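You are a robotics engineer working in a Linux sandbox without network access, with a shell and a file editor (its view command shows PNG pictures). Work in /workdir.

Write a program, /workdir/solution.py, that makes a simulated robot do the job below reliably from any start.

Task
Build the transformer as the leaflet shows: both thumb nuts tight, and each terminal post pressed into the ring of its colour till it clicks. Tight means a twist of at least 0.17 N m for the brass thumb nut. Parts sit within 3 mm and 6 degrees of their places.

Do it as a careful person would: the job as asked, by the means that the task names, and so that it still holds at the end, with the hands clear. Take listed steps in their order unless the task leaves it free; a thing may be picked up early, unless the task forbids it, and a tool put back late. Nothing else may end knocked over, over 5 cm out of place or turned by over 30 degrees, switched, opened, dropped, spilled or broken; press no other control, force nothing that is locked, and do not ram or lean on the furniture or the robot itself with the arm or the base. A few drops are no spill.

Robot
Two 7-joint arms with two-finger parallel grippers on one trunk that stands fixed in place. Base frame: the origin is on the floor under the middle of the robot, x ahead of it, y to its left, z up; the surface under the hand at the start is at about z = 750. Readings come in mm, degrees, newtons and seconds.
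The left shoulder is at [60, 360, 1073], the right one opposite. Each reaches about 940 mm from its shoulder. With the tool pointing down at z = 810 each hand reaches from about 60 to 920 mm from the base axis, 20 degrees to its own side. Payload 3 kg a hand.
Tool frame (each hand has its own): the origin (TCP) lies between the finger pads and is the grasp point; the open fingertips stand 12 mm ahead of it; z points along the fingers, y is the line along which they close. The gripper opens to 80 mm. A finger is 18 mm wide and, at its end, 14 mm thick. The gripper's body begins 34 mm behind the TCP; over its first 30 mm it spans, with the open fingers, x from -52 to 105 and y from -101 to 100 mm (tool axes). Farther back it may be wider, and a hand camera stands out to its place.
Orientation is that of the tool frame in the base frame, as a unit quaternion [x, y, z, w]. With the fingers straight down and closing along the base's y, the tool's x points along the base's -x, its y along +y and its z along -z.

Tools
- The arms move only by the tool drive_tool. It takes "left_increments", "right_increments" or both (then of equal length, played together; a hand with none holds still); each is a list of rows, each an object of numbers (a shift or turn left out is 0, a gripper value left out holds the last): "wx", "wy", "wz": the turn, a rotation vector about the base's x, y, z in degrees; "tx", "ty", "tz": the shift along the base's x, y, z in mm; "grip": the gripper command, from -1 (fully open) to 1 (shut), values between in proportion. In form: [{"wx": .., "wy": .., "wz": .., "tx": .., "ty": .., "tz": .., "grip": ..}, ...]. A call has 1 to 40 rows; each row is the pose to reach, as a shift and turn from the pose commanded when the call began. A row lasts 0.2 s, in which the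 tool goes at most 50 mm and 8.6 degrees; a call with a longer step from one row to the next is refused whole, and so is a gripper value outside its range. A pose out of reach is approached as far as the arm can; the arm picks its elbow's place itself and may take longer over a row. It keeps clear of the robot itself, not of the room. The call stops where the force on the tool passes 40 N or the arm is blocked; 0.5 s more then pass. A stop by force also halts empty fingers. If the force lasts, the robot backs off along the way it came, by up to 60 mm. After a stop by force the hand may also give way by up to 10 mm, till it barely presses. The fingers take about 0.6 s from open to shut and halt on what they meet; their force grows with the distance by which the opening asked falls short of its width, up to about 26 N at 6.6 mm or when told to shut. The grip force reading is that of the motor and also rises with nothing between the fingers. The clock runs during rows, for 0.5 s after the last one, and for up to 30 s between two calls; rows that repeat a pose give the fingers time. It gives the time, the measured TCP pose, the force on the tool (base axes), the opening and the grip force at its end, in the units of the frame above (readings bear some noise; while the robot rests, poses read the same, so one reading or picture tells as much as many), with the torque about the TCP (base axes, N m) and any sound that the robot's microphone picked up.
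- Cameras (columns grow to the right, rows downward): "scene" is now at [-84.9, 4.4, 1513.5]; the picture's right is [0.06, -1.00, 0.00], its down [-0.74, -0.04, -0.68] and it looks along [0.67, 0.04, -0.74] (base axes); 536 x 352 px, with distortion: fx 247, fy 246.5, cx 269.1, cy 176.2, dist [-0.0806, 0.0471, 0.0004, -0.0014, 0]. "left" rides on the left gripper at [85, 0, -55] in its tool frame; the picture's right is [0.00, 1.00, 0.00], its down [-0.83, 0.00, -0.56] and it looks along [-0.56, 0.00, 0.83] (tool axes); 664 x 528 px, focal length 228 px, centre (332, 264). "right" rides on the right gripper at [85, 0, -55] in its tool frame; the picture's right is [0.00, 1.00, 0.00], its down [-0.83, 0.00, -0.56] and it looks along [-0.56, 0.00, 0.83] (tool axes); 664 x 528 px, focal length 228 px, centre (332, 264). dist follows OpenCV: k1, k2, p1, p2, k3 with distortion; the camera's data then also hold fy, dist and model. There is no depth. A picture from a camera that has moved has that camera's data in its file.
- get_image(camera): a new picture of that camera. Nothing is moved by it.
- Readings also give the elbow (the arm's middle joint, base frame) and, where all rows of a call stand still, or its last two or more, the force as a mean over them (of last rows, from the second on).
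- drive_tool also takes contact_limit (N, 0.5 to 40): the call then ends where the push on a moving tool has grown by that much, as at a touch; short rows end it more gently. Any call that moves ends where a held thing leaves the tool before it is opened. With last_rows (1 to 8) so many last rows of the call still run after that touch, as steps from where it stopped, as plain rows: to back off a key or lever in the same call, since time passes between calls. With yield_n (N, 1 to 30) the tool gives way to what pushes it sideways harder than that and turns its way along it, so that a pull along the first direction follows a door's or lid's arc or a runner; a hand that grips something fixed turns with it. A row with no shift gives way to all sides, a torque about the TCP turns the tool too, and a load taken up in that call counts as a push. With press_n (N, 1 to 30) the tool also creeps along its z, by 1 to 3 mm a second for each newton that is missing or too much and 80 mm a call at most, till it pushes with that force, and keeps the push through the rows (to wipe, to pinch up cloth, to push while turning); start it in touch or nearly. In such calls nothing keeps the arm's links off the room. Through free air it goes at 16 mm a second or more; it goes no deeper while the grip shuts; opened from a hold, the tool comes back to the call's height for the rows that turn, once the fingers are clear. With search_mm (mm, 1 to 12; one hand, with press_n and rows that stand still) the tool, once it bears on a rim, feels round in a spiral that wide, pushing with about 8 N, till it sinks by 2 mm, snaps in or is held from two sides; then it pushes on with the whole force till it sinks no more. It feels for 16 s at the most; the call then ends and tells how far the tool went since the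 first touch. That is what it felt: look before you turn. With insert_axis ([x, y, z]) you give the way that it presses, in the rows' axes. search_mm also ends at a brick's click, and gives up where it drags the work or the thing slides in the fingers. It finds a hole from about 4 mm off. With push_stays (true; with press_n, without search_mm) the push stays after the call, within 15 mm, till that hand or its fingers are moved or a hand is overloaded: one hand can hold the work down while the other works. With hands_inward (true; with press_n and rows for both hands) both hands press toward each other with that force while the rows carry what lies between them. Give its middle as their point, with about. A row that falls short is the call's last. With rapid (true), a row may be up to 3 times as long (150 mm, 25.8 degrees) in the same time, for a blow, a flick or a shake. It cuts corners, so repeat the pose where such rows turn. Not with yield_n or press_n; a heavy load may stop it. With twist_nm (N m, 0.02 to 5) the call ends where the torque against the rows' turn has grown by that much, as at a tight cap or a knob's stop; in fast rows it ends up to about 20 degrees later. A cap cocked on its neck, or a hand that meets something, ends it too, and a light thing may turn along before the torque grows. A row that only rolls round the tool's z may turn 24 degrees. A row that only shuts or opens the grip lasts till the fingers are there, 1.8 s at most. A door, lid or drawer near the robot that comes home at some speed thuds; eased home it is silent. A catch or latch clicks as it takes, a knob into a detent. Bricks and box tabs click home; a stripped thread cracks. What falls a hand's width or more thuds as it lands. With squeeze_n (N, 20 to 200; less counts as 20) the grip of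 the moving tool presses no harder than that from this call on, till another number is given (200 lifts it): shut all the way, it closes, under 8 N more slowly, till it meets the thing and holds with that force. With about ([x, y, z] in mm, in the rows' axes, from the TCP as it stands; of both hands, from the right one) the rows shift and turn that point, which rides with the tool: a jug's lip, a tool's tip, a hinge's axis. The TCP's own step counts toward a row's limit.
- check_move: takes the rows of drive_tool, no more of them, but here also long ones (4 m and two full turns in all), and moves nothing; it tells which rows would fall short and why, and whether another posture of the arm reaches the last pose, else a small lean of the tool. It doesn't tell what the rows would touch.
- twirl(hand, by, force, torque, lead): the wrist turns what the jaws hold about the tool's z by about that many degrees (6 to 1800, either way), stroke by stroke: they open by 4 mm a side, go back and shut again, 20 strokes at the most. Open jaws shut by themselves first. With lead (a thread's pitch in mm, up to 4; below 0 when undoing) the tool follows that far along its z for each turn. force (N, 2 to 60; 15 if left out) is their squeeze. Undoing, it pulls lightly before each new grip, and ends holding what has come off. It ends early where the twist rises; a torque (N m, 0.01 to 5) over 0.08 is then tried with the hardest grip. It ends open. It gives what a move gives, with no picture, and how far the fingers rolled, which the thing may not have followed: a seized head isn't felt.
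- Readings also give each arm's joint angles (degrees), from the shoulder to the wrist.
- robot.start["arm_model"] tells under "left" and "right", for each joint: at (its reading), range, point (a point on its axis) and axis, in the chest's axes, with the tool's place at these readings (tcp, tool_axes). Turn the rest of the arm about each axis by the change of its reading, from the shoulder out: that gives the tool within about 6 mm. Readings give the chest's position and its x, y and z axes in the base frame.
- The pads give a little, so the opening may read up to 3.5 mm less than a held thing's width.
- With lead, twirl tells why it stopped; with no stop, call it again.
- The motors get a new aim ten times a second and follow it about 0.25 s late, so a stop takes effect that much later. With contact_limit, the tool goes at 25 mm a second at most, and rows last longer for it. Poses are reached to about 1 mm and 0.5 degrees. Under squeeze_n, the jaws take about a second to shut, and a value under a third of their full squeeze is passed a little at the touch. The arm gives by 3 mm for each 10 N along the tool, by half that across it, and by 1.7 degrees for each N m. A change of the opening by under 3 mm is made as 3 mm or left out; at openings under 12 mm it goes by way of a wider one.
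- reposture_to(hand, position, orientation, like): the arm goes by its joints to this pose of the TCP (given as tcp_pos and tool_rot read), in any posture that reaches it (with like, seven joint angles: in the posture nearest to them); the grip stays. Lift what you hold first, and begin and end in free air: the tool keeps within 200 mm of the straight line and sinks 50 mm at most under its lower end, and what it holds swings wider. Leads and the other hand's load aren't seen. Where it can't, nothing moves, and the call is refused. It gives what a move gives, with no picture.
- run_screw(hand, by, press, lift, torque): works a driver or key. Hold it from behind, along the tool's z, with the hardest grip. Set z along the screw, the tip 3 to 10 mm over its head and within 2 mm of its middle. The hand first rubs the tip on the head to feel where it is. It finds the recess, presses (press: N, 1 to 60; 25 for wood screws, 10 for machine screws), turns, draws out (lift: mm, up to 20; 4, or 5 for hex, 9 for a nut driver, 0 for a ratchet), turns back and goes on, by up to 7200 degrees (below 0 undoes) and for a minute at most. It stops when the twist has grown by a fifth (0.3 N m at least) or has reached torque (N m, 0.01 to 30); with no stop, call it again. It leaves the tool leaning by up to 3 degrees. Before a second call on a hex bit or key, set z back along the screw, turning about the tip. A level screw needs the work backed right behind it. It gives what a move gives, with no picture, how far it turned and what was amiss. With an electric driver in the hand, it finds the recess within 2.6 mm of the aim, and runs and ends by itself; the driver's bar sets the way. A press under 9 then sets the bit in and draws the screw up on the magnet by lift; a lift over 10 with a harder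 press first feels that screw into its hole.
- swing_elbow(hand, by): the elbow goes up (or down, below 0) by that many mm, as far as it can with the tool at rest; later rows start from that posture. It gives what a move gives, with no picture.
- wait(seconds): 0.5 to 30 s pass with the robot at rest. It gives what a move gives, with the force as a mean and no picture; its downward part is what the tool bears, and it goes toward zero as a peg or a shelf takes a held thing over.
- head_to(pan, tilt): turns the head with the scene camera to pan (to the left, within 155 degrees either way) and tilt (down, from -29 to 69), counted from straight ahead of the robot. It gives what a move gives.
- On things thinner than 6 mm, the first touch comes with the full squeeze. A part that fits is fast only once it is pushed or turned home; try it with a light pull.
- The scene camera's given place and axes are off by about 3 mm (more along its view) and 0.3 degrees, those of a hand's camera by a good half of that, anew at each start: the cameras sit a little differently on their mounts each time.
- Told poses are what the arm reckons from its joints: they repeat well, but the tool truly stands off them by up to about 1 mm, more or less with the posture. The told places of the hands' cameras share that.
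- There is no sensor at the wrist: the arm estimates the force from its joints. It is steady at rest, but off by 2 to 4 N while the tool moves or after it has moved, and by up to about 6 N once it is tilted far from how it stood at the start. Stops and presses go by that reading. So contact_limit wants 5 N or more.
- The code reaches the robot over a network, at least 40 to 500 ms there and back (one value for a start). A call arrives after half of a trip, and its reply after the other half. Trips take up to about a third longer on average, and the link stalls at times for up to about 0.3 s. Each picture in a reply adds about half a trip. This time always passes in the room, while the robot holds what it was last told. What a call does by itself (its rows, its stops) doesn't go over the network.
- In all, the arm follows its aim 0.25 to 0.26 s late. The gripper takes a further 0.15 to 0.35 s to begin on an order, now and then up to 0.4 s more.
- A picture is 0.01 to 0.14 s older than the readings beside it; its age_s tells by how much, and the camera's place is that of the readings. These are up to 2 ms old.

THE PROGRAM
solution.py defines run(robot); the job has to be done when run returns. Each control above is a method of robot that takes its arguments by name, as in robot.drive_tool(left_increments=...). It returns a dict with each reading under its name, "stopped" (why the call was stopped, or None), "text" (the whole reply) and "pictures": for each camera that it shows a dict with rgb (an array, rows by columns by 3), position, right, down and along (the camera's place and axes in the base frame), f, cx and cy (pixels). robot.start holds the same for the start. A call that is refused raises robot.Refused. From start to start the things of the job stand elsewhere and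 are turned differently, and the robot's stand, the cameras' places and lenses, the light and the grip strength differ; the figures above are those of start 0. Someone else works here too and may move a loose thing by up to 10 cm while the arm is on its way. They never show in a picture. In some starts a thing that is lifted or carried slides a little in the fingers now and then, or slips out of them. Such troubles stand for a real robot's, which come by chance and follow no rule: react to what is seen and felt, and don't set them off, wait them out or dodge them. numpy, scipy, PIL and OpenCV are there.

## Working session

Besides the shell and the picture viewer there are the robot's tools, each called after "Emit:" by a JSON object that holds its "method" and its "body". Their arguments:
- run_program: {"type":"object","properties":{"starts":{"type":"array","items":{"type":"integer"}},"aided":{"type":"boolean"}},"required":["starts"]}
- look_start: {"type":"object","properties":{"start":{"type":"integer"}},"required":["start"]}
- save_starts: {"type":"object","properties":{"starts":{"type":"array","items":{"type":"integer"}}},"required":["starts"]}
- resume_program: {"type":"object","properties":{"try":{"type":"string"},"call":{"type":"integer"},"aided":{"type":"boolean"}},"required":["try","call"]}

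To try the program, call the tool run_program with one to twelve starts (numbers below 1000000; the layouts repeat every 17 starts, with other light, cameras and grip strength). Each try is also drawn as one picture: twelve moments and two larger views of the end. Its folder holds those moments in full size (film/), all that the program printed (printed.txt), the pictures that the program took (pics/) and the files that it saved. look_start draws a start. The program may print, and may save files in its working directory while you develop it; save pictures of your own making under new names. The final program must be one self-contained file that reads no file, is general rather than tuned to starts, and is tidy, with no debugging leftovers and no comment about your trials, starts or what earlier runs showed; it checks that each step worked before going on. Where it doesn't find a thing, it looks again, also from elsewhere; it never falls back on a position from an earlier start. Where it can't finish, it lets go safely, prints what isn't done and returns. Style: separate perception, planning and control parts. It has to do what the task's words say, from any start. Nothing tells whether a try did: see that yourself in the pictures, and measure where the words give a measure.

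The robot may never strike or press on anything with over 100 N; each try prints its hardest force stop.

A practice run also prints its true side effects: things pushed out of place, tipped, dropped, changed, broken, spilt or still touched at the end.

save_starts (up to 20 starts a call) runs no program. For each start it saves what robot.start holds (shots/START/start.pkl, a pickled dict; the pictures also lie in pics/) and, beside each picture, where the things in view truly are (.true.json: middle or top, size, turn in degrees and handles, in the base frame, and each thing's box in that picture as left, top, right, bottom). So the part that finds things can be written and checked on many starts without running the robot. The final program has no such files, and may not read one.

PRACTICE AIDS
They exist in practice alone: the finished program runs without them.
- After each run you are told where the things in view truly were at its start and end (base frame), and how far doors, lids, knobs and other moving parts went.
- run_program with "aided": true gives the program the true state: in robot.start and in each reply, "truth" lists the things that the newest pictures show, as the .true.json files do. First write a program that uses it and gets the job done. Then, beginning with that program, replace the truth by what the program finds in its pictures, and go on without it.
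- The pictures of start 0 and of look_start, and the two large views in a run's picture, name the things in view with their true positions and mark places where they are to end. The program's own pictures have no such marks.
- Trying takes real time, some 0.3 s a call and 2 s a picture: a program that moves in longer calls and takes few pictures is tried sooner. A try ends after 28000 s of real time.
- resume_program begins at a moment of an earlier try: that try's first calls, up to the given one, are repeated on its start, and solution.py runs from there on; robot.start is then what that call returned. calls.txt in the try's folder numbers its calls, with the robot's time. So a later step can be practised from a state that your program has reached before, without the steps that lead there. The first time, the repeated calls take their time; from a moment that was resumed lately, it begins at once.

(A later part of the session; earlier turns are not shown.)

```bash
cd /workdir && cat src/g_body* && sed -n 1,200p src/h_plan*
```

```text
# ----------------------------------------------------------------------------
# Planning: what the arm reaches and what the hand clears
# ----------------------------------------------------------------------------

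UPPER_ARM, FOREARM, FOREARM_KINK, WRIST_OFFSET, HAND_LENGTH = 326.6, 392.8, 12.1, 88.0, 207.2
FULL_OPENING, PAD_MIDDLE, FINGERTIP, PALM = 80.0, 3.5, 12.0, 34.0


def square_to(vector, axis):
    vector = vector - axis * (vector @ axis)
    return vector / max(norm(vector), 1e-9)


class Posture:
    """How an arm (side 1: left, -1: right) stands, elbow up, with its tool at a pose."""

    def __init__(self, side, tool):
        self.shoulder = shoulder = np.array([60.0, side * 360.0, 1073.0])
        axis = tool[:3, 2]
        self.wrist = flange = tool[:3, 3] - HAND_LENGTH * axis
        for _ in range(4):
            self.stretch = norm(self.wrist - shoulder)
            along = (self.wrist - shoulder) / self.stretch
            cosine = (self.stretch ** 2 + FOREARM ** 2 - UPPER_ARM ** 2) / (2 * self.stretch * FOREARM)
            rise = np.arccos(min(cosine, 1.0)) + np.radians(FOREARM_KINK)
            back = square_to(UP, along) * np.sin(rise) - along * np.cos(rise)
            offset = square_to(back, axis)
            self.wrist = flange + WRIST_OFFSET * offset
        self.bend = angle_between(back, -axis)
        self.crossing = -side * flange[1]
        self.roll = wrap(side * heading(offset @ tool[:3, :3]) + 45) - 45
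        self.yaw = 180 + heading(flange - shoulder) + side * self.roll

    def swivel(self, elbow):
        """By how many degrees an elbow has swung aside from straight up."""
        along = (self.wrist - self.shoulder) / norm(self.wrist - self.shoulder)
        return angle_between(square_to(elbow - self.shoulder, along), square_to(UP, along))

    @property
    def strain(self):
        """0 well within the arm's range, rising toward its limits and infinite beyond."""
        rooms = np.array([(714 - self.stretch) / 35, (self.stretch - 280) / 50, self.bend / 37,
                          (118 - self.roll) / 20, (self.roll + 205) / 60, (300 - self.crossing) / 150])
        return np.inf if rooms.min() < 0 else float(25 * np.sum(np.maximum(1 - rooms, 0) ** 2))


def solid(xs, ys, zs, margin, pitch=0.0):
    """A box in tool axes, as its frame, its half sizes and the room that it wants."""
    corners = box_corners(xs, ys, zs)
    return pose(corners.mean(axis=0), turn("y", pitch)), np.ptp(corners, axis=0) / 2, margin


@functools.lru_cache(None)
def hand_solids(opening):
    """Six boxes for the body, camera and wrist, then three for each finger."""
    solids = [solid((-20, 20), (-95, 95), (-44, -PALM), 2.5), solid((-22, 22), (-102, 102), (-112, -42), 4),
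              solid((-52, -20), (-19, 19), (-85, -44), 3), solid((79, 106), (-14, 14), (-80, -54), 4, -34),
              solid((26, 89), (-12, 12), (-92, -80), 1, -23), solid((-48, 48), (-48, 48), (-270, -112), 12)]
    for side in (-1, 1):
        for near, far, zs in ((0, 14, (-6, FINGERTIP)), (2, 21, (-20, -6)), (4, 28, (-PALM, -20))):
            solids.append(solid((-9, 9), (side * (opening / 2 + near), side * (opening / 2 + far)), zs, 1.2))
    frames, halves, margins = map(np.array, zip(*solids))
    corners = np.array([apply(frame, half * box_corners(*[(-1, 1)] * 3)) for frame, half in zip(frames, halves)])
    return frames, halves, margins, corners


def clearances(tool, opening, wrist, points):
    """The spare room (mm) between the hand and these points, and between it and the bench."""
    frames, halves, margins, corners = hand_solids(round(opening))
    lowest = apply(tool, corners)[..., 2].min(axis=1) - TABLE
    bench = min(lowest[:6].min() - 2, lowest[6:].min() + 2, wrist[2] - TABLE - 85)
    local = apply(inverse(tool), points)
    local = local[np.all(abs(local - (25, 0, -125)) < (120, 135, 170), axis=1)]
    outside = np.maximum(abs((local - frames[:, None, :3, 3]) @ frames[:, :3, :3]) - halves[:, None], 0)
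    hand = np.min(np.sqrt(np.min(np.sum(outside ** 2, axis=2), axis=1, initial=900)) - margins)
    return min(hand, np.sqrt(np.min(np.sum((points - wrist) ** 2, axis=1), initial=1e6)) - 85), bench


def gap_to(shape, frame, points):
    """How near these points come to the box round a shape."""
    low, high = shape.corners.min(axis=0), shape.corners.max(axis=0)
    local = apply(inverse(frame), points)
    return float(np.sqrt(np.min(np.sum((local - np.clip(local, low, high)) ** 2, axis=1), initial=1e6)))


def surfaces(things):
    return np.vstack([np.zeros((0, 3))] + [apply(thing.frame, thing.kind.shape.surface) for thing in things])


def near(points, centre, radius):
    return points[np.sum((points[:, :2] - centre[:2]) ** 2, axis=1) < radius ** 2]


def pose_cost(side, tool, opening, points):
    """How awkward a pose is for an arm; infinite if it is out of reach or hits something."""
    posture = Posture(side, tool)
    strain = posture.strain
    if strain == np.inf:
        return np.inf
    room, bench = clearances(tool, opening, posture.wrist, points)
    return np.inf if min(room, bench) < 0 else strain + 0.6 * max(6 - room, 0) ** 2


def sweep(side, start, end):
    """Poses from start to end, turning the way round that the wrist allows."""
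    ends = []
    for tool in (start, end):
        yaw, roll, lean = Rotation.from_matrix(tool[:3, :3] @ turn("x", 180)).as_euler("ZXY", degrees=True)
        expected = Posture(side, tool).yaw
        ends.append(np.r_[tool[:3, 3], expected + wrap(yaw - expected), lean, roll])
    change = ends[1] - ends[0]
    count = int(max(norm(change[:2]) / 20, norm(change[3:]) / 4)) + 1
    return [pose(step[:3], hand_down(*step[3:])) for step in np.linspace(*ends, count + 1)[1:]]


def bare_detour(start, end, radius, points):
    """A spot to go by, so that a carried thing is over other things as little as may be."""
    spots = level_grid(np.arange(380.0, 800, 30), np.arange(-420.0, 421, 30), 0)[..., :2].reshape(-1, 2)
    spots = np.vstack([(start + end) / 2, spots])
    tree, costs = KDTree(points[:, :2]), 0
    for fixed in (start, end):
        way = spots[:, None] + np.linspace(0, 1, 24)[:, None] * (fixed - spots)[:, None]
        costs += norm(fixed - spots, axis=1) * (1 + 6 * np.mean(tree.query(way)[0] < radius + 12, axis=1))
    return spots[np.argmin(costs)]


def routes(side, start, end, opening, points, load=None):
    """Ways that lead up from start, across and to above end, clear of the points; the best first.
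    A load, (shape, hold), is carried low, and over the bare bench where there is a choice."""
    def in_reach(tool):
        posture = Posture(side, tool)
        return posture.stretch < 716 and posture.crossing < 300

    def at(tool, height):
        return raised(tool, height - tool[2, 3])

    def floor(tool):
        close = near(points, tool[:3, 3], 330)
        for height in np.arange(TABLE + 45, TABLE + 350, 15):
            lifted = at(tool, height)
            room, bench = clearances(lifted, opening, Posture(side, lifted).wrist, close)
            if load:
                room = min(room, gap_to(load[0], lifted @ load[1], close))
                bench = min(bench, apply(lifted @ load[1], load[0].corners)[:, 2].min() - TABLE)
            if room > 10 and bench > 30:
                return height
        return np.inf

    def upright(tool):
        return pose(tool[:3, 3], hand_down(180))

    near_by = pose((480, side * 200, start[2, 3]), hand_down(180))
    detours = [[], [near_by], [upright(start)], [upright(end)], [upright(start), near_by, upright(end)]]
    if load:
        halfway = sweep(side, start, end)
        spot = bare_detour(start[:2, 3], end[:2, 3], min(load[0].radius, 40), points)
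        detours.insert(0, [pose((*spot, start[2, 3]), halfway[len(halfway) // 2][:3, :3])])
    for detour in detours:
        stops = [start] + detour + [end]
        tools = [start] + [tool for one, other in zip(stops, stops[1:]) for tool in sweep(side, one, other)]
        heights = ndimage.maximum_filter1d([floor(tool) for tool in tools], 3)
        heights = np.minimum(np.maximum.accumulate(heights), np.maximum.accumulate(heights[::-1])[::-1])
        heights[[0, -1]] = np.maximum(heights[[0, -1]], (start[2, 3], end[2, 3]))
        steps = np.arange(len(tools))
        heights = np.max(heights - (30 if load else 12) * abs(steps - steps[:, None]), axis=1)
        if heights.max() < np.inf and all(in_reach(at(*stop)) for stop in zip(tools[1:], heights[1:])):
            way = [at(*stop) for stop in zip(tools, heights)]
            yield way[:-1:2] + way[-1:]
# ----------------------------------------------------------------------------
# Planning: the leaflet's steps, and how to get each part to its seat
# ----------------------------------------------------------------------------

PAD_HEIGHTS = {COPPER_COIL: 21.0, TAPED_COIL: 15.0, YOKE: 10.5, SLEEVE: 11.5, NUT: 11.5}
POST_LEAN, POST_DEPTH = 50.0, 5.0
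BALANCED, TOUCH_GAP, SLIDE_LENGTHS = 20.0, 4.0, range(0, 241, 15)


class Grip:
    """A way to take a thing as it lies. The hand's yaw is counted from the thing's own, and
    along is how far off its middle it is taken. A skew or roll of the hand is one that the
    thing follows as the jaws shut. Gap is the room on either side of it in the open jaws. Tool
    and laying are the tool's poses over the thing's base, to take it and to set it down."""

    def __init__(self, kind, rest, yaw, lean=0.0, skew=0.0, roll=0.0, along=0.0, gap=7.0):
        corners = apply(rest.pose, kind.shape.corners)
        jaws = direction(yaw + 90)
        across = corners @ jaws
        self.yaw, self.lean, self.skew, self.roll, self.along, self.gap = yaw, lean, skew, roll, along, gap
        self.width = float(np.ptp(across))
        square, rotation = hand_down(yaw, lean), hand_down(yaw + skew, lean, roll)
        between_pads = np.clip(corners, (-25, -25, 0), (25, 25, rest.top))
        self.opening = min(2 * gap + np.ptp(between_pads @ rotation[:, 1]), FULL_OPENING)
        lowest = 1.5 + abs(rotation[2]) @ (9, (self.opening / 2 + 14), FINGERTIP - PAD_MIDDLE)
        height = max(lowest, PAD_HEIGHTS.get(kind, 0) * rest.upright)
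        pads = jaws * (across.max() + across.min()) / 2 + (along, 0, height)
        self.tool = pose(pads - PAD_MIDDLE * rotation[:, 2], rotation)
        self.laying = pose(pads - PAD_MIDDLE * square[:, 2], square)
        self.hold = inverse(self.laying) @ rest.pose
        self.bite = rest.top - height + abs(rotation[2]) @ (9, -self.width / 2, FINGERTIP - PAD_MIDDLE)
        self.cost = (abs(lean) * (0.5 if lean > 0 else 0.25) + 0.6 * abs(skew) + 2 * abs(roll) + 0.7 * (7 - gap) ** 2
                     + 0.5 * min(abs(along), BALANCED))

    def slides(self, base, bearing):
        """The ways to slide a long thing at a bearing from its length, as lists of (tool, base)."""
        for swing in (0, -15, 15, -35, 35):
            spots = [base @ flat(*(self.along, 0, 0) + np.sign(self.along) * length * direction(bearing), swing * min(length / 75, 1))
                     for length in SLIDE_LENGTHS]
            yield 0.2 * abs(swing), [(spot @ flat(-self.along, 0, 0, 0) @ self.tool,
                                      spot @ flat(0, 0, 0, self.skew) @ flat(-self.along, 0, 0, 0)) for spot in spots]


class Touch:
    """A way to slide a long thing where there is no room for the jaws: the shut fingertips bear
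    on its top and draw it along, and its far end trails behind them."""

    def __init__(self, rest, yaw, lean, along):
        rotation = hand_down(yaw, lean)
        self.along, self.opening, self.cost = along, 0.0, 45 + 0.25 * abs(lean) - 0.3 * abs(along)
        tip = (9 * np.sign(lean) * (abs(lean) > 10), 0, FINGERTIP)
        self.tool = pose((along, 0, rest.top + TOUCH_GAP) - rotation @ tip, rotation)

    def slides(self, base, bearing):
        way, trail = np.sign(self.along) * direction(bearing), []
        if abs(bearing) < 90 and way @ self.tool[:3, 2] < 0.06:
            for length in SLIDE_LENGTHS:
                lag = 2 * np.degrees(np.arctan(np.tan(np.radians(bearing / 2)) * np.exp(-length / (abs(self.along) + 80))))
                trail.append((base @ shifted(self.tool, length * way),
                              base @ flat(*(self.along, 0, 0) + length * way, bearing - lag) @ flat(-self.along, 0, 0, 0)))
            yield 0, trail


@functools.lru_cache(None)
def fitting_grips(kind, rest):
    """The grips from which a thing can go straight to its seat."""
    if kind in POSTS.values():
        return [] if rest.level else [Grip(kind, rest, 180, -POST_LEAN)]
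    if not rest.upright:
        return []
    yaws = range(0, 360, {1: 15, 90: 90}.get(rest.period, 180))
    return [Grip(kind, rest, yaw, along=along, gap=gap) for yaw in yaws for gap in (7, 4, 2)
            for along in ((0, -10, 10) if kind in (YOKE, BOARD) else (0,))]


@functools.lru_cache(None)
def moving_grips(kind, rest):
    """All grips by which a thing can be lifted or dragged."""
    if kind in (YOKE, BOARD):
        yaws, skews, alongs = (0, 180), (0, -10, 10), (0, -BALANCED, BALANCED, -60, 60, -78, 78)
    else:
        yaws, skews, alongs = (range(0, 360, 15), (0,), (0,)) if rest.period == 1 else (range(0, 360, 90), (0, -15, 15, -28, 28), (0,))
    ways = itertools.product(yaws, (0, -15, 15, -30, 28, -42, -50), skews, (0, -6, 6, -12, 12), alongs, (7, 3))
    grips = [grip for grip in (Grip(kind, rest, *way) for way in ways) if grip.bite > 4]
    if kind in POSTS.values() and not rest.level:
        grips = [grip for grip in grips if grip.yaw % 180 == 0 or abs(grip.skew) < 20 and not grip.roll]
        for grip in grips:
            grip.cost += 40 * (grip.yaw % 180 != 0)
    return grips


@functools.lru_cache(None)
def touches(rest):
    return [Touch(rest, *way) for way in itertools.product(range(0, 360, 20), (0, -10, -20, 15, -32, -45), (-79, 79, -60, 60, -35, 35))]


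def misturned(kind, frame):
    """By how many degrees a thing would have to be tipped before a fitting grip can take it."""
    tilt = angle_between(frame[:3, 2], UP)
    return abs(tilt - 90) if kind in POSTS.values() else tilt if kind is NUT else min(tilt, 180 - tilt)


@functools.lru_cache(None)
def tipping_grips(kind, rest):
    """The grips that take a thing with the hand leant one way, to set it down with the hand
    leant the other way, so that it comes to lie on its next side."""
    grips = []
    for yaw, leans in itertools.product(range(0, 360, 15 if rest.period == 1 else 90), ((-50, 28), (28, -50))):
        grip = Grip(kind, rest, yaw, leans[0])
        tool = pose(rotation=hand_down(yaw, leans[1]))
        corners = apply(tool @ grip.hold, kind.shape.corners)
        if grip.bite > 4 and misturned(kind, tool @ grip.hold) < misturned(kind, rest.pose) - 60:
            lowest = min(corners[:, 2].min(), apply(tool, hand_solids(round(grip.opening))[3])[..., 2].min() - 2.5)
            grip.laying = shifted(tool, -np.r_[corners.mean(axis=0)[:2], lowest])
            grips.append(grip)
    return grips


class Seat:
    """Where a part belongs, in the axes of the core (for a post: of the board), and the
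    height at which it meets the limb, rod or hole that guides it there."""

    def __init__(self, kind, x, height, entry):
        self.kind, self.x, self.height, self.entry = kind, x, height, entry
        self.on_limb, self.on_board = entry == LIMB_TOP, kind in POSTS.values()
        self.part = self.side = None
        self.firm = self.snug = self.tight = False

    def __str__(self):
        if self.on_board or not self.x:
            return f"the {self.kind.name}"
        return f"the {'left' if self.x < 0 else 'right'} {self.kind.name} at {self.height:.0f} mm"

    @property
    def filled(self):
        return self.part is not None and self.part.seat is not None

    def lowest(self, hold):
        """How far down the hand takes the part before it lets go."""
        if self.on_board:
            return self.entry - POST_DEPTH
        return max(self.height, LIMB_TOP + 3.5 - PALM - hold[2, 3]) if self.on_limb else self.height

    def tool(self, support, hold, yaw, height):
        return support @ flat(self.x, 0, height, yaw) @ inverse(hold)

    def yaws(self, hold):
        """The turns of the part at which the hand may put it on."""
        if self.on_limb:
            return [yaw for yaw in range(0, 360, 90) if self.tool(np.eye(4), hold, yaw, 0)[0, 0] * self.x > 0.9 * LIMB_X]
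        return {YOKE: (0, 180), BOARD: (0,)}.get(self.kind, range(0, 360, 15))

    def pressing(self, support, yaw, above):
        """The pose at which the fingertips are this far above the part when it is home."""
        return support @ pose((self.x, 0, self.height + self.kind.height + FINGERTIP + above), hand_down(yaw))


def leaflet_seats():
    """Steps 2 to 9 of the leaflet, in their order."""
    seats, height = [], 28.0
    for kind, xs, entry in ([(kind, (-LIMB_X, LIMB_X), LIMB_TOP) for kind in (SPACER, COPPER_COIL, SPACER, TAPED_COIL)]
                            + [(YOKE, (0,), ROD_TOP), (SLEEVE, (-ROD_X, ROD_X), ROD_TOP),
                               (BOARD, (0,), ROD_TOP), (NUT, (-ROD_X, ROD_X), ROD_TOP)]):
        seats += [Seat(kind, x, height, entry) for x in xs]
        height = LIMB_TOP if kind is TAPED_COIL else height + kind.height
    return seats


class Plan:
    """One arm takes a thing by a grip, and then does one of three things: puts it on its
    seat, sets it down at `spot`, or drags it through the poses `trail`."""

    def __init__(self, cost, side, thing, grip, spot=None, trail=None):
        self.cost, self.side, self.thing, self.grip = cost, side, thing, grip
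        self.spot, self.trail = spot, trail


def cheapest(plans):
    return min((plan for plan in plans if plan and plan.cost < np.inf), key=lambda plan: plan.cost, default=None)


class Planner:
    """Plans for one thing and one seat, with all else standing where it is."""

    def __init__(self, world, thing, seat, ignored=()):
        self.world, self.thing, self.seat = world, thing, seat
        self.points = world.obstacles([thing, *ignored])
        self.seatings = {}

    def picks(self, thing, grips, limit=np.inf):
        """The plans to pick a thing up that work, best first."""
        base, plans = thing.base, []
        points = np.vstack([near(self.points, base[:3, 3], 400), surfaces([thing])])
        for grip in sorted(grips, key=lambda grip: grip.cost):
            if len(plans) >= limit and grip.cost > sorted(plan.cost for plan in plans)[limit - 1]:
                break
            for side in (1, -1):
                cost = pose_cost(side, base @ grip.tool, grip.opening, points)
                if cost < np.inf and Posture(side, raised(base @ grip.tool, 80)).stretch < 716:
                    plans.append(Plan(cost + grip.cost + self.world.wariness(side, base @ grip.tool), side, thing, grip))
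```

```bash
cd /workdir && sed -n 200,400p src/h_plan* && cat src/m_arm*
```

```text
                    plans.append(Plan(cost + grip.cost + self.world.wariness(side, base @ grip.tool), side, thing, grip))
        return sorted(plans, key=lambda plan: plan.cost)

    def seating(self, side, hold, width):
        """The cost of the best way for this arm to seat the part so held, and its turn."""
        seat, support = self.seat, self.world.support(self.seat)
        points = near(self.points, support[:3, 3], 400)

        def cost(yaw):
            tool = seat.tool(support, hold, yaw, seat.lowest(hold))
            if Posture(side, raised(tool, 90)).stretch > 716:
                return np.inf
            ease = abs(Posture(side, tool).roll + 20) / 6 if seat.kind in (SLEEVE, NUT) else 0
            return pose_cost(side, tool, width + 7, points[:0] if seat.on_limb else points) + ease + self.world.wariness(side, tool)

        return min(((cost(yaw), yaw) for yaw in seat.yaws(hold)), default=(np.inf, None))

    def pressing(self):
        """The arm and the yaw of its hand that suit best to press the part home."""
        seat, support = self.seat, self.world.support(self.seat)

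        def cost(way):
            tool = seat.pressing(support, way[1], seat.entry - seat.height + 35)
            return min(Posture(way[0], tool).strain, 200) + self.world.wariness(way[0], tool) + 10 * (way[0] != seat.side)

        return min(itertools.product((1, -1), [180 * (seat.x < 0)] if seat.on_limb else [0, 180]), key=cost)

    def direct(self, thing):
        plans = self.picks(thing, fitting_grips(thing.kind, thing.rest))
        for plan in plans:
            key = plan.side, plan.grip.yaw * (thing.rest.period > 1), plan.grip.along
            if key not in self.seatings:
                self.seatings[key] = self.seating(plan.side, plan.grip.hold, plan.grip.width)
            plan.cost += self.seatings[key][0]
        return cheapest(plans)

    def spots(self, side, grip, avoid=()):
        """(cost, base) of free spots where this arm can set the thing down, roomiest first."""
        thing, bench = self.thing, self.world.bench
        grid = level_grid(np.arange(390.0, 640, 25), np.arange(-425.0, 426, 25), TABLE).reshape(-1, 3)
        standing = np.vstack([self.points[::3]] + list(avoid))
        room = np.minimum(KDTree(standing[:, :2]).query(grid[:, :2])[0], [bench.room_at(point) for point in grid])
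        room -= thing.kind.shape.radius * (0.6 if thing.kind in (YOKE, BOARD) else 1)
        costs = (0.5 * np.maximum(75 - room, 0) + 0.02 * norm(grid - thing.middle, axis=1)
                 + 0.04 * norm(grid - self.world.core.middle, axis=1))
        taken = []
        for index in np.argsort(costs):
            if room[index] < 15 or any(norm(grid[index] - other) < 55 for other in taken):
                continue
            taken.append(grid[index])
            points = near(standing, grid[index], 400), near(self.points, grid[index], 400)
            for yaw in range(0, 360, 15):
                base = flat(*grid[index], yaw)
                if gap_to(thing.kind.shape, base @ thing.rest.pose, points[0]) > 12:
                    cost = pose_cost(side, base @ grip.laying, grip.opening, points[1])
                    if cost < np.inf:
                        yield costs[index] + cost, base
            yield None

    def free_spot(self, side, grip):
        """The nearest good spot to put the thing out of the hand; else where it was taken from."""
        spots = filter(None, itertools.islice(self.spots(side, grip), 120))
        return min(spots, key=lambda spot: spot[0], default=(0, self.thing.base))[1]

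    def onward(self, thing):
        """The best next pick of a thing: the one for its seat, or one that tips it over."""
        if misturned(thing.kind, thing.rest.pose) < 45:
            return self.direct(thing)
        return cheapest(self.picks(thing, tipping_grips(thing.kind, thing.rest), 1))

    def transfer(self, grips, rate, avoid=()):
        """Set the thing down at a free spot. rate(thing) gives the cost of what is then left to do."""
        thing = self.thing
        for pick in self.picks(thing, grips, 3)[:3]:
            best, tried = None, 0
            for spot in self.spots(pick.side, pick.grip, avoid):
                if spot is None:
                    tried += 1
                    if tried >= 25 or tried >= 3 and best:
                        break
                elif not best or pick.cost + spot[0] + 40 < best.cost:
                    cost = pick.cost + spot[0] + 40 + rate(thing.at(spot[1]))
                    best = cheapest([best, Plan(cost, pick.side, thing, pick.grip, spot=spot[1])])
            if best:
                return best
        return None

    def lifting_grips(self, off_middle=BALANCED):
        return [grip for grip in moving_grips(self.thing.kind, self.thing.rest) if abs(grip.along) <= off_middle]

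    def trails(self, thing, bearings):
        """The plans that slide a long thing by one of its ends, in a line at one of these
        bearings from its length, as far as each can go."""
        points = near(self.points, thing.middle, 600)
        least_gap = min(5.0, gap_to(thing.kind.shape, thing.frame, points) - 0.5)

        def works(pick, tool, base):
            return (gap_to(thing.kind.shape, base @ thing.rest.pose, points) >= least_gap
                    and pose_cost(pick.side, tool, pick.grip.opening, points) < np.inf)

        choices = [moving_grips(thing.kind, thing.rest)] + [touches(thing.rest)] * int(thing.base[2, 3] < TABLE + 1)
        for grips, end in itertools.product(choices, (1, -1)):
            picks = self.picks(thing, [grip for grip in grips if grip.along * end > BALANCED], 4)
            for pick, bearing in itertools.product({pick.side: pick for pick in picks[::-1]}.values(), bearings):
                for cost, trail in pick.grip.slides(thing.base, bearing):
                    trail = list(itertools.takewhile(lambda stop: works(pick, *stop), trail))
                    yield Plan(pick.cost + cost + 0.1 * abs(wrap(bearing, 180)) + 60, pick.side, thing, pick.grip, trail=trail)

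    def drag(self, thing):
        """Slide a long thing till its middle can be got at."""
        balanced = [grip for grip in moving_grips(thing.kind, thing.rest)
                    if abs(grip.along) <= BALANCED and grip.gap > 5 and grip.cost < 24 and not grip.skew]
        best = None
        for plan in sorted(self.trails(thing, range(-60, 61, 15)), key=lambda plan: plan.cost):
            for count in range(len(plan.trail), 2, -3):
                if best and plan.cost + count > best.cost:
                    continue
                after = cheapest(self.picks(thing.at(plan.trail[count - 1][1]), balanced, 1))
                if not after:
                    break
                best = cheapest([best, Plan(plan.cost + count + after.cost, plan.side, thing, plan.grip, trail=plan.trail[:count])])
        return best

    def shove(self):
        """Push a long thing by one end, so that it can then be dragged by the other."""
        thing, openings = self.thing, []
        grips = [grip for grip in moving_grips(thing.kind, thing.rest) if grip.gap > 5 and not grip.skew]
        for plan in self.trails(thing, range(120, 241, 20)):
            if len(plan.trail) > 1:
                other_end = [grip for grip in grips if grip.along * np.sign(plan.grip.along) < -70]
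                after = cheapest(self.picks(thing.at(plan.trail[-1][1]), other_end, 1))
                if after:
                    openings.append((plan.cost + after.cost, plan))
        plans = (plan for _, plan in sorted(openings, key=lambda opening: opening[0])[:5])
        return next((plan for plan in plans if self.drag(thing.at(plan.trail[-1][1]))), None)

    def best(self):
        def onward_cost(moved):
            return getattr(self.onward(moved), "cost", np.inf)

        thing, plan = self.thing, None
        if misturned(thing.kind, thing.rest.pose) >= 45:
            plan = self.transfer(tipping_grips(thing.kind, thing.rest), lambda moved: 0)
        elif not thing.perched:
            plan = self.direct(thing)
        if not plan or plan.spot is None and plan.cost > 45:
            plan = cheapest([plan, self.transfer(self.lifting_grips(), onward_cost)])
        if not plan and thing.kind in (YOKE, BOARD):
            plan = self.drag(thing) or self.shove()
        if not plan and thing.kind is BOARD:
            plan = self.transfer(self.lifting_grips(60), onward_cost)
        return plan


def make_room(world, thing, seat, movable):
    """The plan that sets aside one of the movable things that keep this thing from its seat."""
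    wish = Planner(world, thing, seat, movable).best()
    if not wish:
        return None
    trail = wish.trail or [(thing.base @ wish.grip.tool, thing.base)]
    swept = [apply(tool, hand_solids(round(wish.grip.opening))[3].reshape(-1, 3)) for tool, _ in trail]
    swept += [surfaces([thing.at(base)]) for _, base in trail]

    def room_from(other):
        points = surfaces([other])
        return min(min(clearances(tool, wish.grip.opening, Posture(wish.side, tool).wrist, points)[0],
                       gap_to(thing.kind.shape, base @ thing.rest.pose, points) - 5) for tool, base in trail)

    planners = (Planner(world, other, seat) for other in sorted(movable, key=room_from) if room_from(other) < 18)
    return next(filter(None, (planner.transfer(planner.lifting_grips(), lambda moved: 0, swept) for planner in planners)), None)


def next_move(world, things, seat):
    """The plan that brings one of these things nearer to the seat. Where other parts lie
    in the way of all, it is the plan that sets one of those aside, a small one if that will do."""
    plan = cheapest(Planner(world, thing, seat).direct(thing) for thing in things if not thing.perched)
    if not plan or plan.cost > 45:
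        plan = cheapest(Planner(world, thing, seat).best() for thing in things)
    for spared, thing in itertools.product(((RACK, YOKE, BOARD), (RACK,)), things):
        plan = plan or make_room(world, thing, seat, [other for other in world.loose() if other is not thing and other.kind not in spared])
    return plan
# ----------------------------------------------------------------------------
# Control: one arm
# ----------------------------------------------------------------------------

ROW_KEYS = ("tx", "ty", "tz", "wx", "wy", "wz")
TOUCH = 14.0


class Trouble(Exception):
    """A step did not work; the message says what was seen or felt."""


class Lost(Trouble):
    """A thing is not where it was."""

    def __init__(self, thing):
        super().__init__(f"the {thing.kind.name} is not where it was")
        self.thing = thing


class NoWay(Trouble):
    """An arm cannot get to a pose."""

    def __init__(self, name, target):
        super().__init__(f"the {name} arm has no clear way")
        self.target = target


def between(start, end, share):
    swing = to_rotvec(end[:3, :3] @ start[:3, :3].T)
    return pose(start[:3, 3] + share * (end[:3, 3] - start[:3, 3]), from_rotvec(share * swing) @ start[:3, :3])


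def subdivide(start, waypoints, step, swing):
    poses = []
    for end in waypoints:
        length, angle = distance(start, end)
        count = max(1, int(np.ceil(max(length / step, angle / swing) - 1e-6)))
        poses += [between(start, end, (k + 1) / count) for k in range(count)]
        start = end
    return poses


class Arm:
    """Moves one arm to poses of the base frame and keeps its newest readings."""

    def __init__(self, robot, name):
        self.robot, self.name = robot, name
        self.side = 1 if name == "left" else -1
        self.mount, self.wood, self.clicked = CAMERA_MOUNT, None, False
        self._read(robot.start)
        self.aim = self.tool

    def _read(self, reply):
        def reading(key):
            return reply[f"{self.name}_{key}"]
        self.reply = reply
        self.tool = pose(reading("tcp_pos"), Rotation.from_quat(reading("tool_rot")).as_matrix())
        self.elbow, self.joints = np.array(reading("elbow"), float), np.array(reading("joint angles"), float)
        self.opening = float(reading("opening"))
        self.clicked |= bool(re.search("heard:.*(snap|click)", reply.get("text", "")))

    def _rows(self, poses, opening=None):
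        rows, swing = [], np.zeros(3)
        for target in poses:
            short_way = to_rotvec(target[:3, :3] @ self.aim[:3, :3].T)
            swing = min(short_way, short_way * (1 - 360 / max(norm(short_way), 1e-9)), key=lambda way: norm(way - swing))
            rows.append(dict(zip(ROW_KEYS, map(float, np.r_[target[:3, 3] - self.aim[:3, 3], swing]))))
            if opening is not None:
                rows[-1]["grip"] = float(np.clip(1 - 2 * opening / FULL_OPENING, -1, 1))
        return {f"{self.name}_increments": rows}

    def drive(self, poses, opening=None, **options):
        """One call with these poses as its rows. Returns why it was stopped, or None."""
        self._read(self.robot.drive_tool(**self._rows(poses, opening), **options))
        stopped = self.reply["stopped"]
        if stopped and "row's line" in stopped:
            self.aim = min(subdivide(self.aim, poses, 0.1, 0.5), key=lambda p: sum(distance(p, self.tool)))
        else:
            self.aim = self.tool if stopped or "press_n" in options else poses[-1]
        return stopped

    def move(self, *waypoints, opening=None, step=40.0, swing=8.0, **options):
        """Go through the waypoints in straight lines. Returns why it was stopped, or None."""
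        poses = subdivide(self.aim, waypoints, step, swing)
        while poses:
            count = sum(1 for _ in itertools.takewhile(lambda p: distance(p, self.aim)[1] < 170, poses[:40]))
            stopped = self.drive(poses[:count], opening, **options)
            if stopped:
                return stopped
            poses = poses[count:]
        return None

    def go_through(self, *waypoints, **options):
        """As move, where nothing is expected in the way."""
        stopped = self.move(*waypoints, **options)
        if stopped:
            raise Trouble(f"the {self.name} arm was stopped: {stopped}")
        length, angle = distance(self.tool, self.aim)
        if length > 10 or angle > 4:
            raise Trouble(f"the {self.name} arm fell short by {length:.0f} mm and {angle:.0f} degrees")

    def reaches(self, poses):
        """Whether the arm could go through these poses from where it stands."""
        poses = poses[::-1][::len(poses) // 40 + 1][::-1]
        return "short" not in self.robot.check_move(**self._rows(poses))["text"]

    def feel_to(self, target, step=5.0):
        """Go slowly toward a pose. Returns False if it met something twice on the way."""
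        return any(not self.move(target, step=step, contact_limit=TOUCH) for _ in range(2))

    def settle(self, target, tolerance):
        """Come down on a pose and make up for what the sticking joints leave undone.
        Returns the offset of the aim that holds the tool there."""
        offset = error = np.zeros(3)
        for attempt in range(4):
            offset = offset - 0.7 * error
            if attempt:
                self.go_through(shifted(raised(target, 6), offset))
            if not self.feel_to(shifted(target, offset)):
                raise Trouble(f"the {self.name} hand met something {self.tool[2, 3] - target[2, 3]:.0f} mm early")
            error = self.tool[:3, 3] - target[:3, 3]
            if norm(error * (1, 1, 0.35)) < tolerance:
                break
            if norm(error) > 10:
                raise Trouble(f"the {self.name} hand stays {norm(error):.0f} mm off its aim")
        return offset

    def press(self, force, rows=2, **options):
        """Creep straight down till the tool bears with this force."""
        self.drive([self.aim] * rows, press_n=force, insert_axis=[0, 0, -1], **options)

    def take_bearings(self):
        """In free air the tool stands where it is commanded; a push leaves the aim off from that."""
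        if distance(self.aim, self.tool)[0] > 1.5:
            self.aim = pose(self.tool[:3, 3], self.aim[:3, :3])

    def twirl(self, degrees, **options):
        """Returns how far the fingers rolled, and why they stopped early or else None."""
        self._read(self.robot.twirl(hand=self.name, by=float(degrees), **options))
        self.aim = self.tool
        return float(re.search(r"fingers rolled: (-?[\d.]+)", self.reply["text"]).group(1)), self.reply["stopped"]

    def keep_elbow_up(self):
        if Posture(self.side, self.tool).swivel(self.elbow) > 35:
            self._read(self.robot.swing_elbow(hand=self.name, by=200))
            self.aim = self.tool

    def reposture(self, target, joints):
        """Go by the joints to a pose, in the posture nearest to these joint angles."""
        self._read(self.robot.reposture_to(hand=self.name, position=target[:3, 3].tolist(), like=joints.tolist(),
                                           orientation=Rotation.from_matrix(target[:3, :3]).as_quat().tolist()))
        self.aim = self.tool

    def set_opening(self, opening):
        self.drive([self.aim], opening)

    def look(self):
        picture = self.robot.get_image(camera=self.name)["pictures"][self.name]
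        return View(picture, self.opening, self.mount, self.wood)

    def calibrate(self):
        view = self.look()
        self.mount, self.wood = calibrate_camera(view)[0], view.wood
```

```bash
cd /workdir && cat src/n_hand*
```

```text
# ----------------------------------------------------------------------------
# Control: what a hand does with the parts
# ----------------------------------------------------------------------------

LOOK_HEIGHT, OVERVIEW_HEIGHT = 55.0, 960.0
THREAD_PITCH, FREE_TURNS, NUT_OPENING = 1.0, 5.2, 39.0
TIGHT = 0.17


class Hand(Arm):
    """An arm at work on the bench; it keeps the world up to date with what it sees."""

    def __init__(self, robot, name, world):
        super().__init__(robot, name)
        self.world = world
        self.held = self.hold = self.grip = None
        self.home, self.home_joints = pose((470, self.side * 520, 1070), hand_down(180)), self.joints

    def go(self, target, opening=None, beyond=None):
        """Go up, across and down to a pose, clear of all that is known, so that the pose `beyond` is in reach next."""
        load, ends = self.held and (self.held.kind.shape, self.hold), [target] if beyond is None else [target, beyond]
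        ways = routes(self.side, self.aim, target, max(self.opening, opening or 0), self.world.obstacles([self.held]), load)
        way = next((way for way in ways if self.reaches(way + ends)), None)
        if not way:
            raise NoWay(self.name, ends[-1])
        rise, descent = subdivide(self.aim, way[:1], 20, 8), subdivide(way[-1], [target], 20, 8)
        if opening is not None and way[0][2, 3] > self.aim[2, 3] + 1:
            self.go_through(*rise)
            rise = []
        self.go_through(*rise, *way[1:], *descent, opening=opening, step=45)
        self.keep_elbow_up()

    def park(self):
        if distance(self.aim, self.home)[0] > 5:
            try:
                self.go(self.home)
            except NoWay:
                self.untangle()
            self.take_bearings()

    def untangle(self):
        """Rise high above everything, and take up the posture that the arm had at home."""
        self.move(raised(self.aim, self.home[2, 3] - self.aim[2, 3]))
        if self.tool[2, 3] < TABLE + 250:
            raise NoWay(self.name, self.home)
        self.reposture(self.home, self.home_joints)

    @property
    def dropped(self):
        return self.held is not None and self.opening < 2.5

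    def look_over(self, point):
        """A view of a point from above and from the robot's side."""
        x, y = np.clip(point[:2] - (40, 0), (400, -600), (760, 500))
        self.go(pose((x, y, OVERVIEW_HEIGHT), hand_down(180)), FULL_OPENING)
        return self.look()

    def sight_core(self):
        """Take a view, and fit the core to it."""
        view = self.look()
        if self.held:
            self.check_hold(view)
        if not self.world.follow_core(view, [(self.held.kind.shape, view.tool @ self.hold)] if self.held else []):
            raise Lost(self.world.core)
        return view

    def reach_for(self, thing, grip):
        """Bring the open hand to a thing. Returns False, without touching it, if it lies elsewhere by now."""
        planned, rest, self.grip = thing.base @ grip.tool, thing.rest, grip
        self.go(raised(planned, LOOK_HEIGHT), grip.opening, planned)
        view = self.look()
        if not (self.world.follow(thing, view, 30 + thing.kind.shape.radius) or self.world.follow(thing, view, 220)):
            raise Lost(thing)
        target = thing.base @ grip.tool
        if thing.rest is not rest or max(distance(target, planned)) > 6:
            return False
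        self.go_through(raised(target, 30), step=20)
        self.settle(target, 0.8)
        return True

    def take(self, thing):
        grip = self.grip
        error = (inverse(thing.base @ grip.tool) @ self.tool)[:3, 3] * (1, 0, 1)
        self.set_opening(0)
        if not (grip.width - 4.5 < self.opening < grip.width + 2 or thing.perched and self.opening > 5):
            raise Trouble(f"the jaws read {self.opening:.0f} mm on the {thing.kind.name}")
        self.held, self.hold = thing, shifted(grip.hold, -error)

    def check_hold(self, view):
        hold, quality = hold_seen(self.held.kind, self.hold, view)
        if quality < 0.4:
            raise Trouble(f"the {self.held.kind.name} does not show in the jaws as it was taken")
        self.hold = hold

    def let_go(self, opening):
        """Open the jaws and rise to where the camera sees what they held."""
        self.held = None
        self.set_opening(opening)
        self.go_through(raised(self.aim, LOOK_HEIGHT), step=15)

    def set_down(self, base):
        """Lower the held thing till it lies on the bench at this base, and let it go."""
        thing, tool = self.held, raised(base @ self.grip.laying, 0.5)
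        self.go(raised(tool, 30))
        self.feel_to(tool)
        thing.frame = base @ thing.rest.pose
        self.let_go(self.grip.opening)
        if not self.world.follow(thing, self.look(), 60 + thing.kind.shape.radius):
            raise Lost(thing)

    def drag(self, thing, trail):
        """Slide a thing through a trail, in the jaws or under the fingertips."""
        options = {}
        if isinstance(self.grip, Touch):
            self.feel_to(raised(self.aim, -TOUCH_GAP), step=2)
            self.press(10)
            options = {"press_n": 10, "insert_axis": [0, 0, -1]}
        else:
            self.take(thing)
        offset = self.aim[:3, 3] - trail[0][0][:3, 3]
        stopped = self.move(*(shifted(tool, offset) for tool, _ in trail), step=8, swing=4, **options)
        thing.frame = min(trail, key=lambda stop: distance(stop[0], self.tool)[0])[1] @ thing.rest.pose
        self.let_go(self.grip.opening)
        self.take_bearings()
        if not self.world.follow(thing, self.look(), 60 + thing.kind.shape.radius):
            raise Lost(thing)
        if stopped:
            raise Trouble(f"the {thing.kind.name} would not slide: {stopped}")

    def back_out(self):
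        """After trouble: ease off, and rise clear of the work with what is still held."""
        self.move(self.tool)
        if self.dropped:
            self.held.frame = self.held = None
        if self.grip and not self.held:
            self.set_opening(max(self.opening, self.grip.opening))
        self.move(raised(self.aim, np.clip(TABLE + 230 - self.tool[2, 3], 0, LOOK_HEIGHT)), step=10)
        self.take_bearings()

    def height_over(self, seat):
        """How high the held part is, counted as the seat's height is."""
        return (inverse(self.world.support(seat)) @ self.tool @ self.hold)[2, 3]

    def bring_over(self, seat, yaw):
        """Hold the part just over what guides it. Returns the tool pose for any height of it."""
        def tool(height):
            return seat.tool(self.world.support(seat), self.hold, yaw, height)

        lookout = tool(seat.entry + (65 if seat.on_board else 25))
        aside = 55 * np.sign(-lookout[0, 1]) * (seat.kind is BOARD)
        self.go(lookout @ pose((0, aside, 0)), beyond=tool(seat.lowest(self.hold)))
        self.sight_core()
        self.go_through(tool(seat.entry + 16), step=15)
        offset = self.settle(tool(seat.entry + 4), 0.45)
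        return lambda height: shifted(tool(height), offset)

    def leave_on(self, seat, yaw):
        self.world.build_in(self.held, seat, yaw)
        seat.side, seat.firm, seat.snug, seat.tight = self.side, seat.kind is NUT, False, False
        self.held = None

    def slip_on(self, seat, yaw):
        """Slide the held part down its limb or rods, and let it go."""
        tool = self.bring_over(seat, yaw)
        self.feel_to(tool(seat.entry - 11), step=1.5)
        if self.height_over(seat) > seat.entry - 6:
            self.press(8, search_mm=4)
            if self.height_over(seat) > seat.entry - 6:
                raise Trouble(f"the {seat.kind.name} does not go on")
        for _ in range(2):
            above = self.height_over(seat) - seat.lowest(self.hold)
            if above > 2.5:
                self.feel_to(raised(self.aim, -above))
        above = self.height_over(seat) - seat.height
        self.leave_on(seat, yaw)
        self.let_go(self.grip.width + 9)
        if seat.on_limb:
            above = self.world.height_seen(seat, self.look())
        seat.firm = above is not None and above < 2.5

    def plug_in(self, seat, yaw):
        """Stand the held post in its socket, and let it go."""
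        tool = self.bring_over(seat, yaw)
        self.clicked = False
        self.feel_to(tool(seat.lowest(self.hold)), step=1.5)
        if self.height_over(seat) > seat.entry - 2.5:
            self.press(8, search_mm=3)
            if self.height_over(seat) > seat.entry - 2.5:
                raise Trouble(f"the {seat.kind.name} does not find its socket")
        self.leave_on(seat, yaw)
        self.let_go(self.grip.width + 7)

    def press_home(self, seat, yaw):
        """Press a part down with the fingertips, astride of the limb or rod that it is on."""
        def tool(above):
            return seat.pressing(self.world.support(seat), yaw, above)

        travel = seat.entry - seat.height
        self.go(tool(travel + 35), 26 if seat.on_limb else 9 if seat.kind is SLEEVE else 0)
        self.sight_core()
        offset = self.settle(tool(travel + 5), 0.8)
        self.feel_to(shifted(tool(-5), offset), step=2)
        if self.tool[2, 3] < tool(-3.5)[2, 3]:
            raise Lost(seat.part)
        self.press(26 if seat.on_board else 10, rows=10)
        if seat.on_board and not self.clicked:
            self.press(30, rows=10)
        above = self.tool[2, 3] - tool(0)[2, 3]
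        self.move(raised(self.aim, travel + 45), step=15)
        self.take_bearings()
        if seat.on_limb:
            above = self.world.height_seen(seat, self.look())
            if above is None:
                raise Lost(seat.part)
        seat.firm = above < 2.5 and (self.clicked or not seat.on_board)
        if not seat.firm:
            raise Trouble(f"the {seat.kind.name} does not go home; it stands {above:.0f} mm high")

    def screw_on(self, seat, yaw):
        """Set the held nut on its rod and run it down till it nearly bears."""
        tool = self.bring_over(seat, yaw)
        self.feel_to(tool(seat.entry - 5), step=1.5)
        if self.height_over(seat) > seat.entry - 0.5:
            self.press(8, search_mm=3)
        self.leave_on(seat, yaw)
        self.run_down(seat, 360 * FREE_TURNS, 0.15)
        self.let_go(NUT_OPENING)

    def run_down(self, seat, degrees, torque):
        """Turn a nut with a light grip, so far or till its twist reaches the torque."""
        while degrees > 30:
            rolled, stopped = self.twirl(min(degrees, 1800), force=15, torque=torque, lead=THREAD_PITCH)
            if stopped and "nothing" in stopped:
                raise Lost(seat.part)
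            degrees = 0 if stopped else degrees - max(rolled, 90)

    def resists(self, seat, torque):
        """Whether the nut between the open jaws bears this twist."""
        self.move(self.aim @ flat(0, 0, 0, -15))
        self.set_opening(0)
        if self.opening < 18:
            raise Lost(seat.part)
        stopped = self.move(self.aim @ flat(0, 0, 0, 8), swing=1, twist_nm=torque)
        self.set_opening(NUT_OPENING)
        return "torque" in (stopped or "")

    def tighten(self, seat, hold, yaw, fully):
        """Turn a nut till it just bears, or fully: till the hardest grip slips on it and it
        has stood the test of its twist twice running."""
        def tool():
            return seat.tool(self.world.support(seat), hold, yaw, seat.height + 0.5)

        self.go(raised(tool(), LOOK_HEIGHT), NUT_OPENING)
        self.sight_core()
        self.go_through(raised(tool(), 22), step=15)
        self.settle(tool(), 0.6)
        if fully:
            tests = []
            while tests[-2:] != [True, True]:
                if len(tests) == 12:
                    raise Trouble("the nut does not come tight")
                self.twirl(180, force=60, torque=0.6)
                tests.append(self.resists(seat, TIGHT))
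        else:
            self.run_down(seat, 900, 0.07)
        seat.snug, seat.tight = True, fully
        self.let_go(NUT_OPENING)
```

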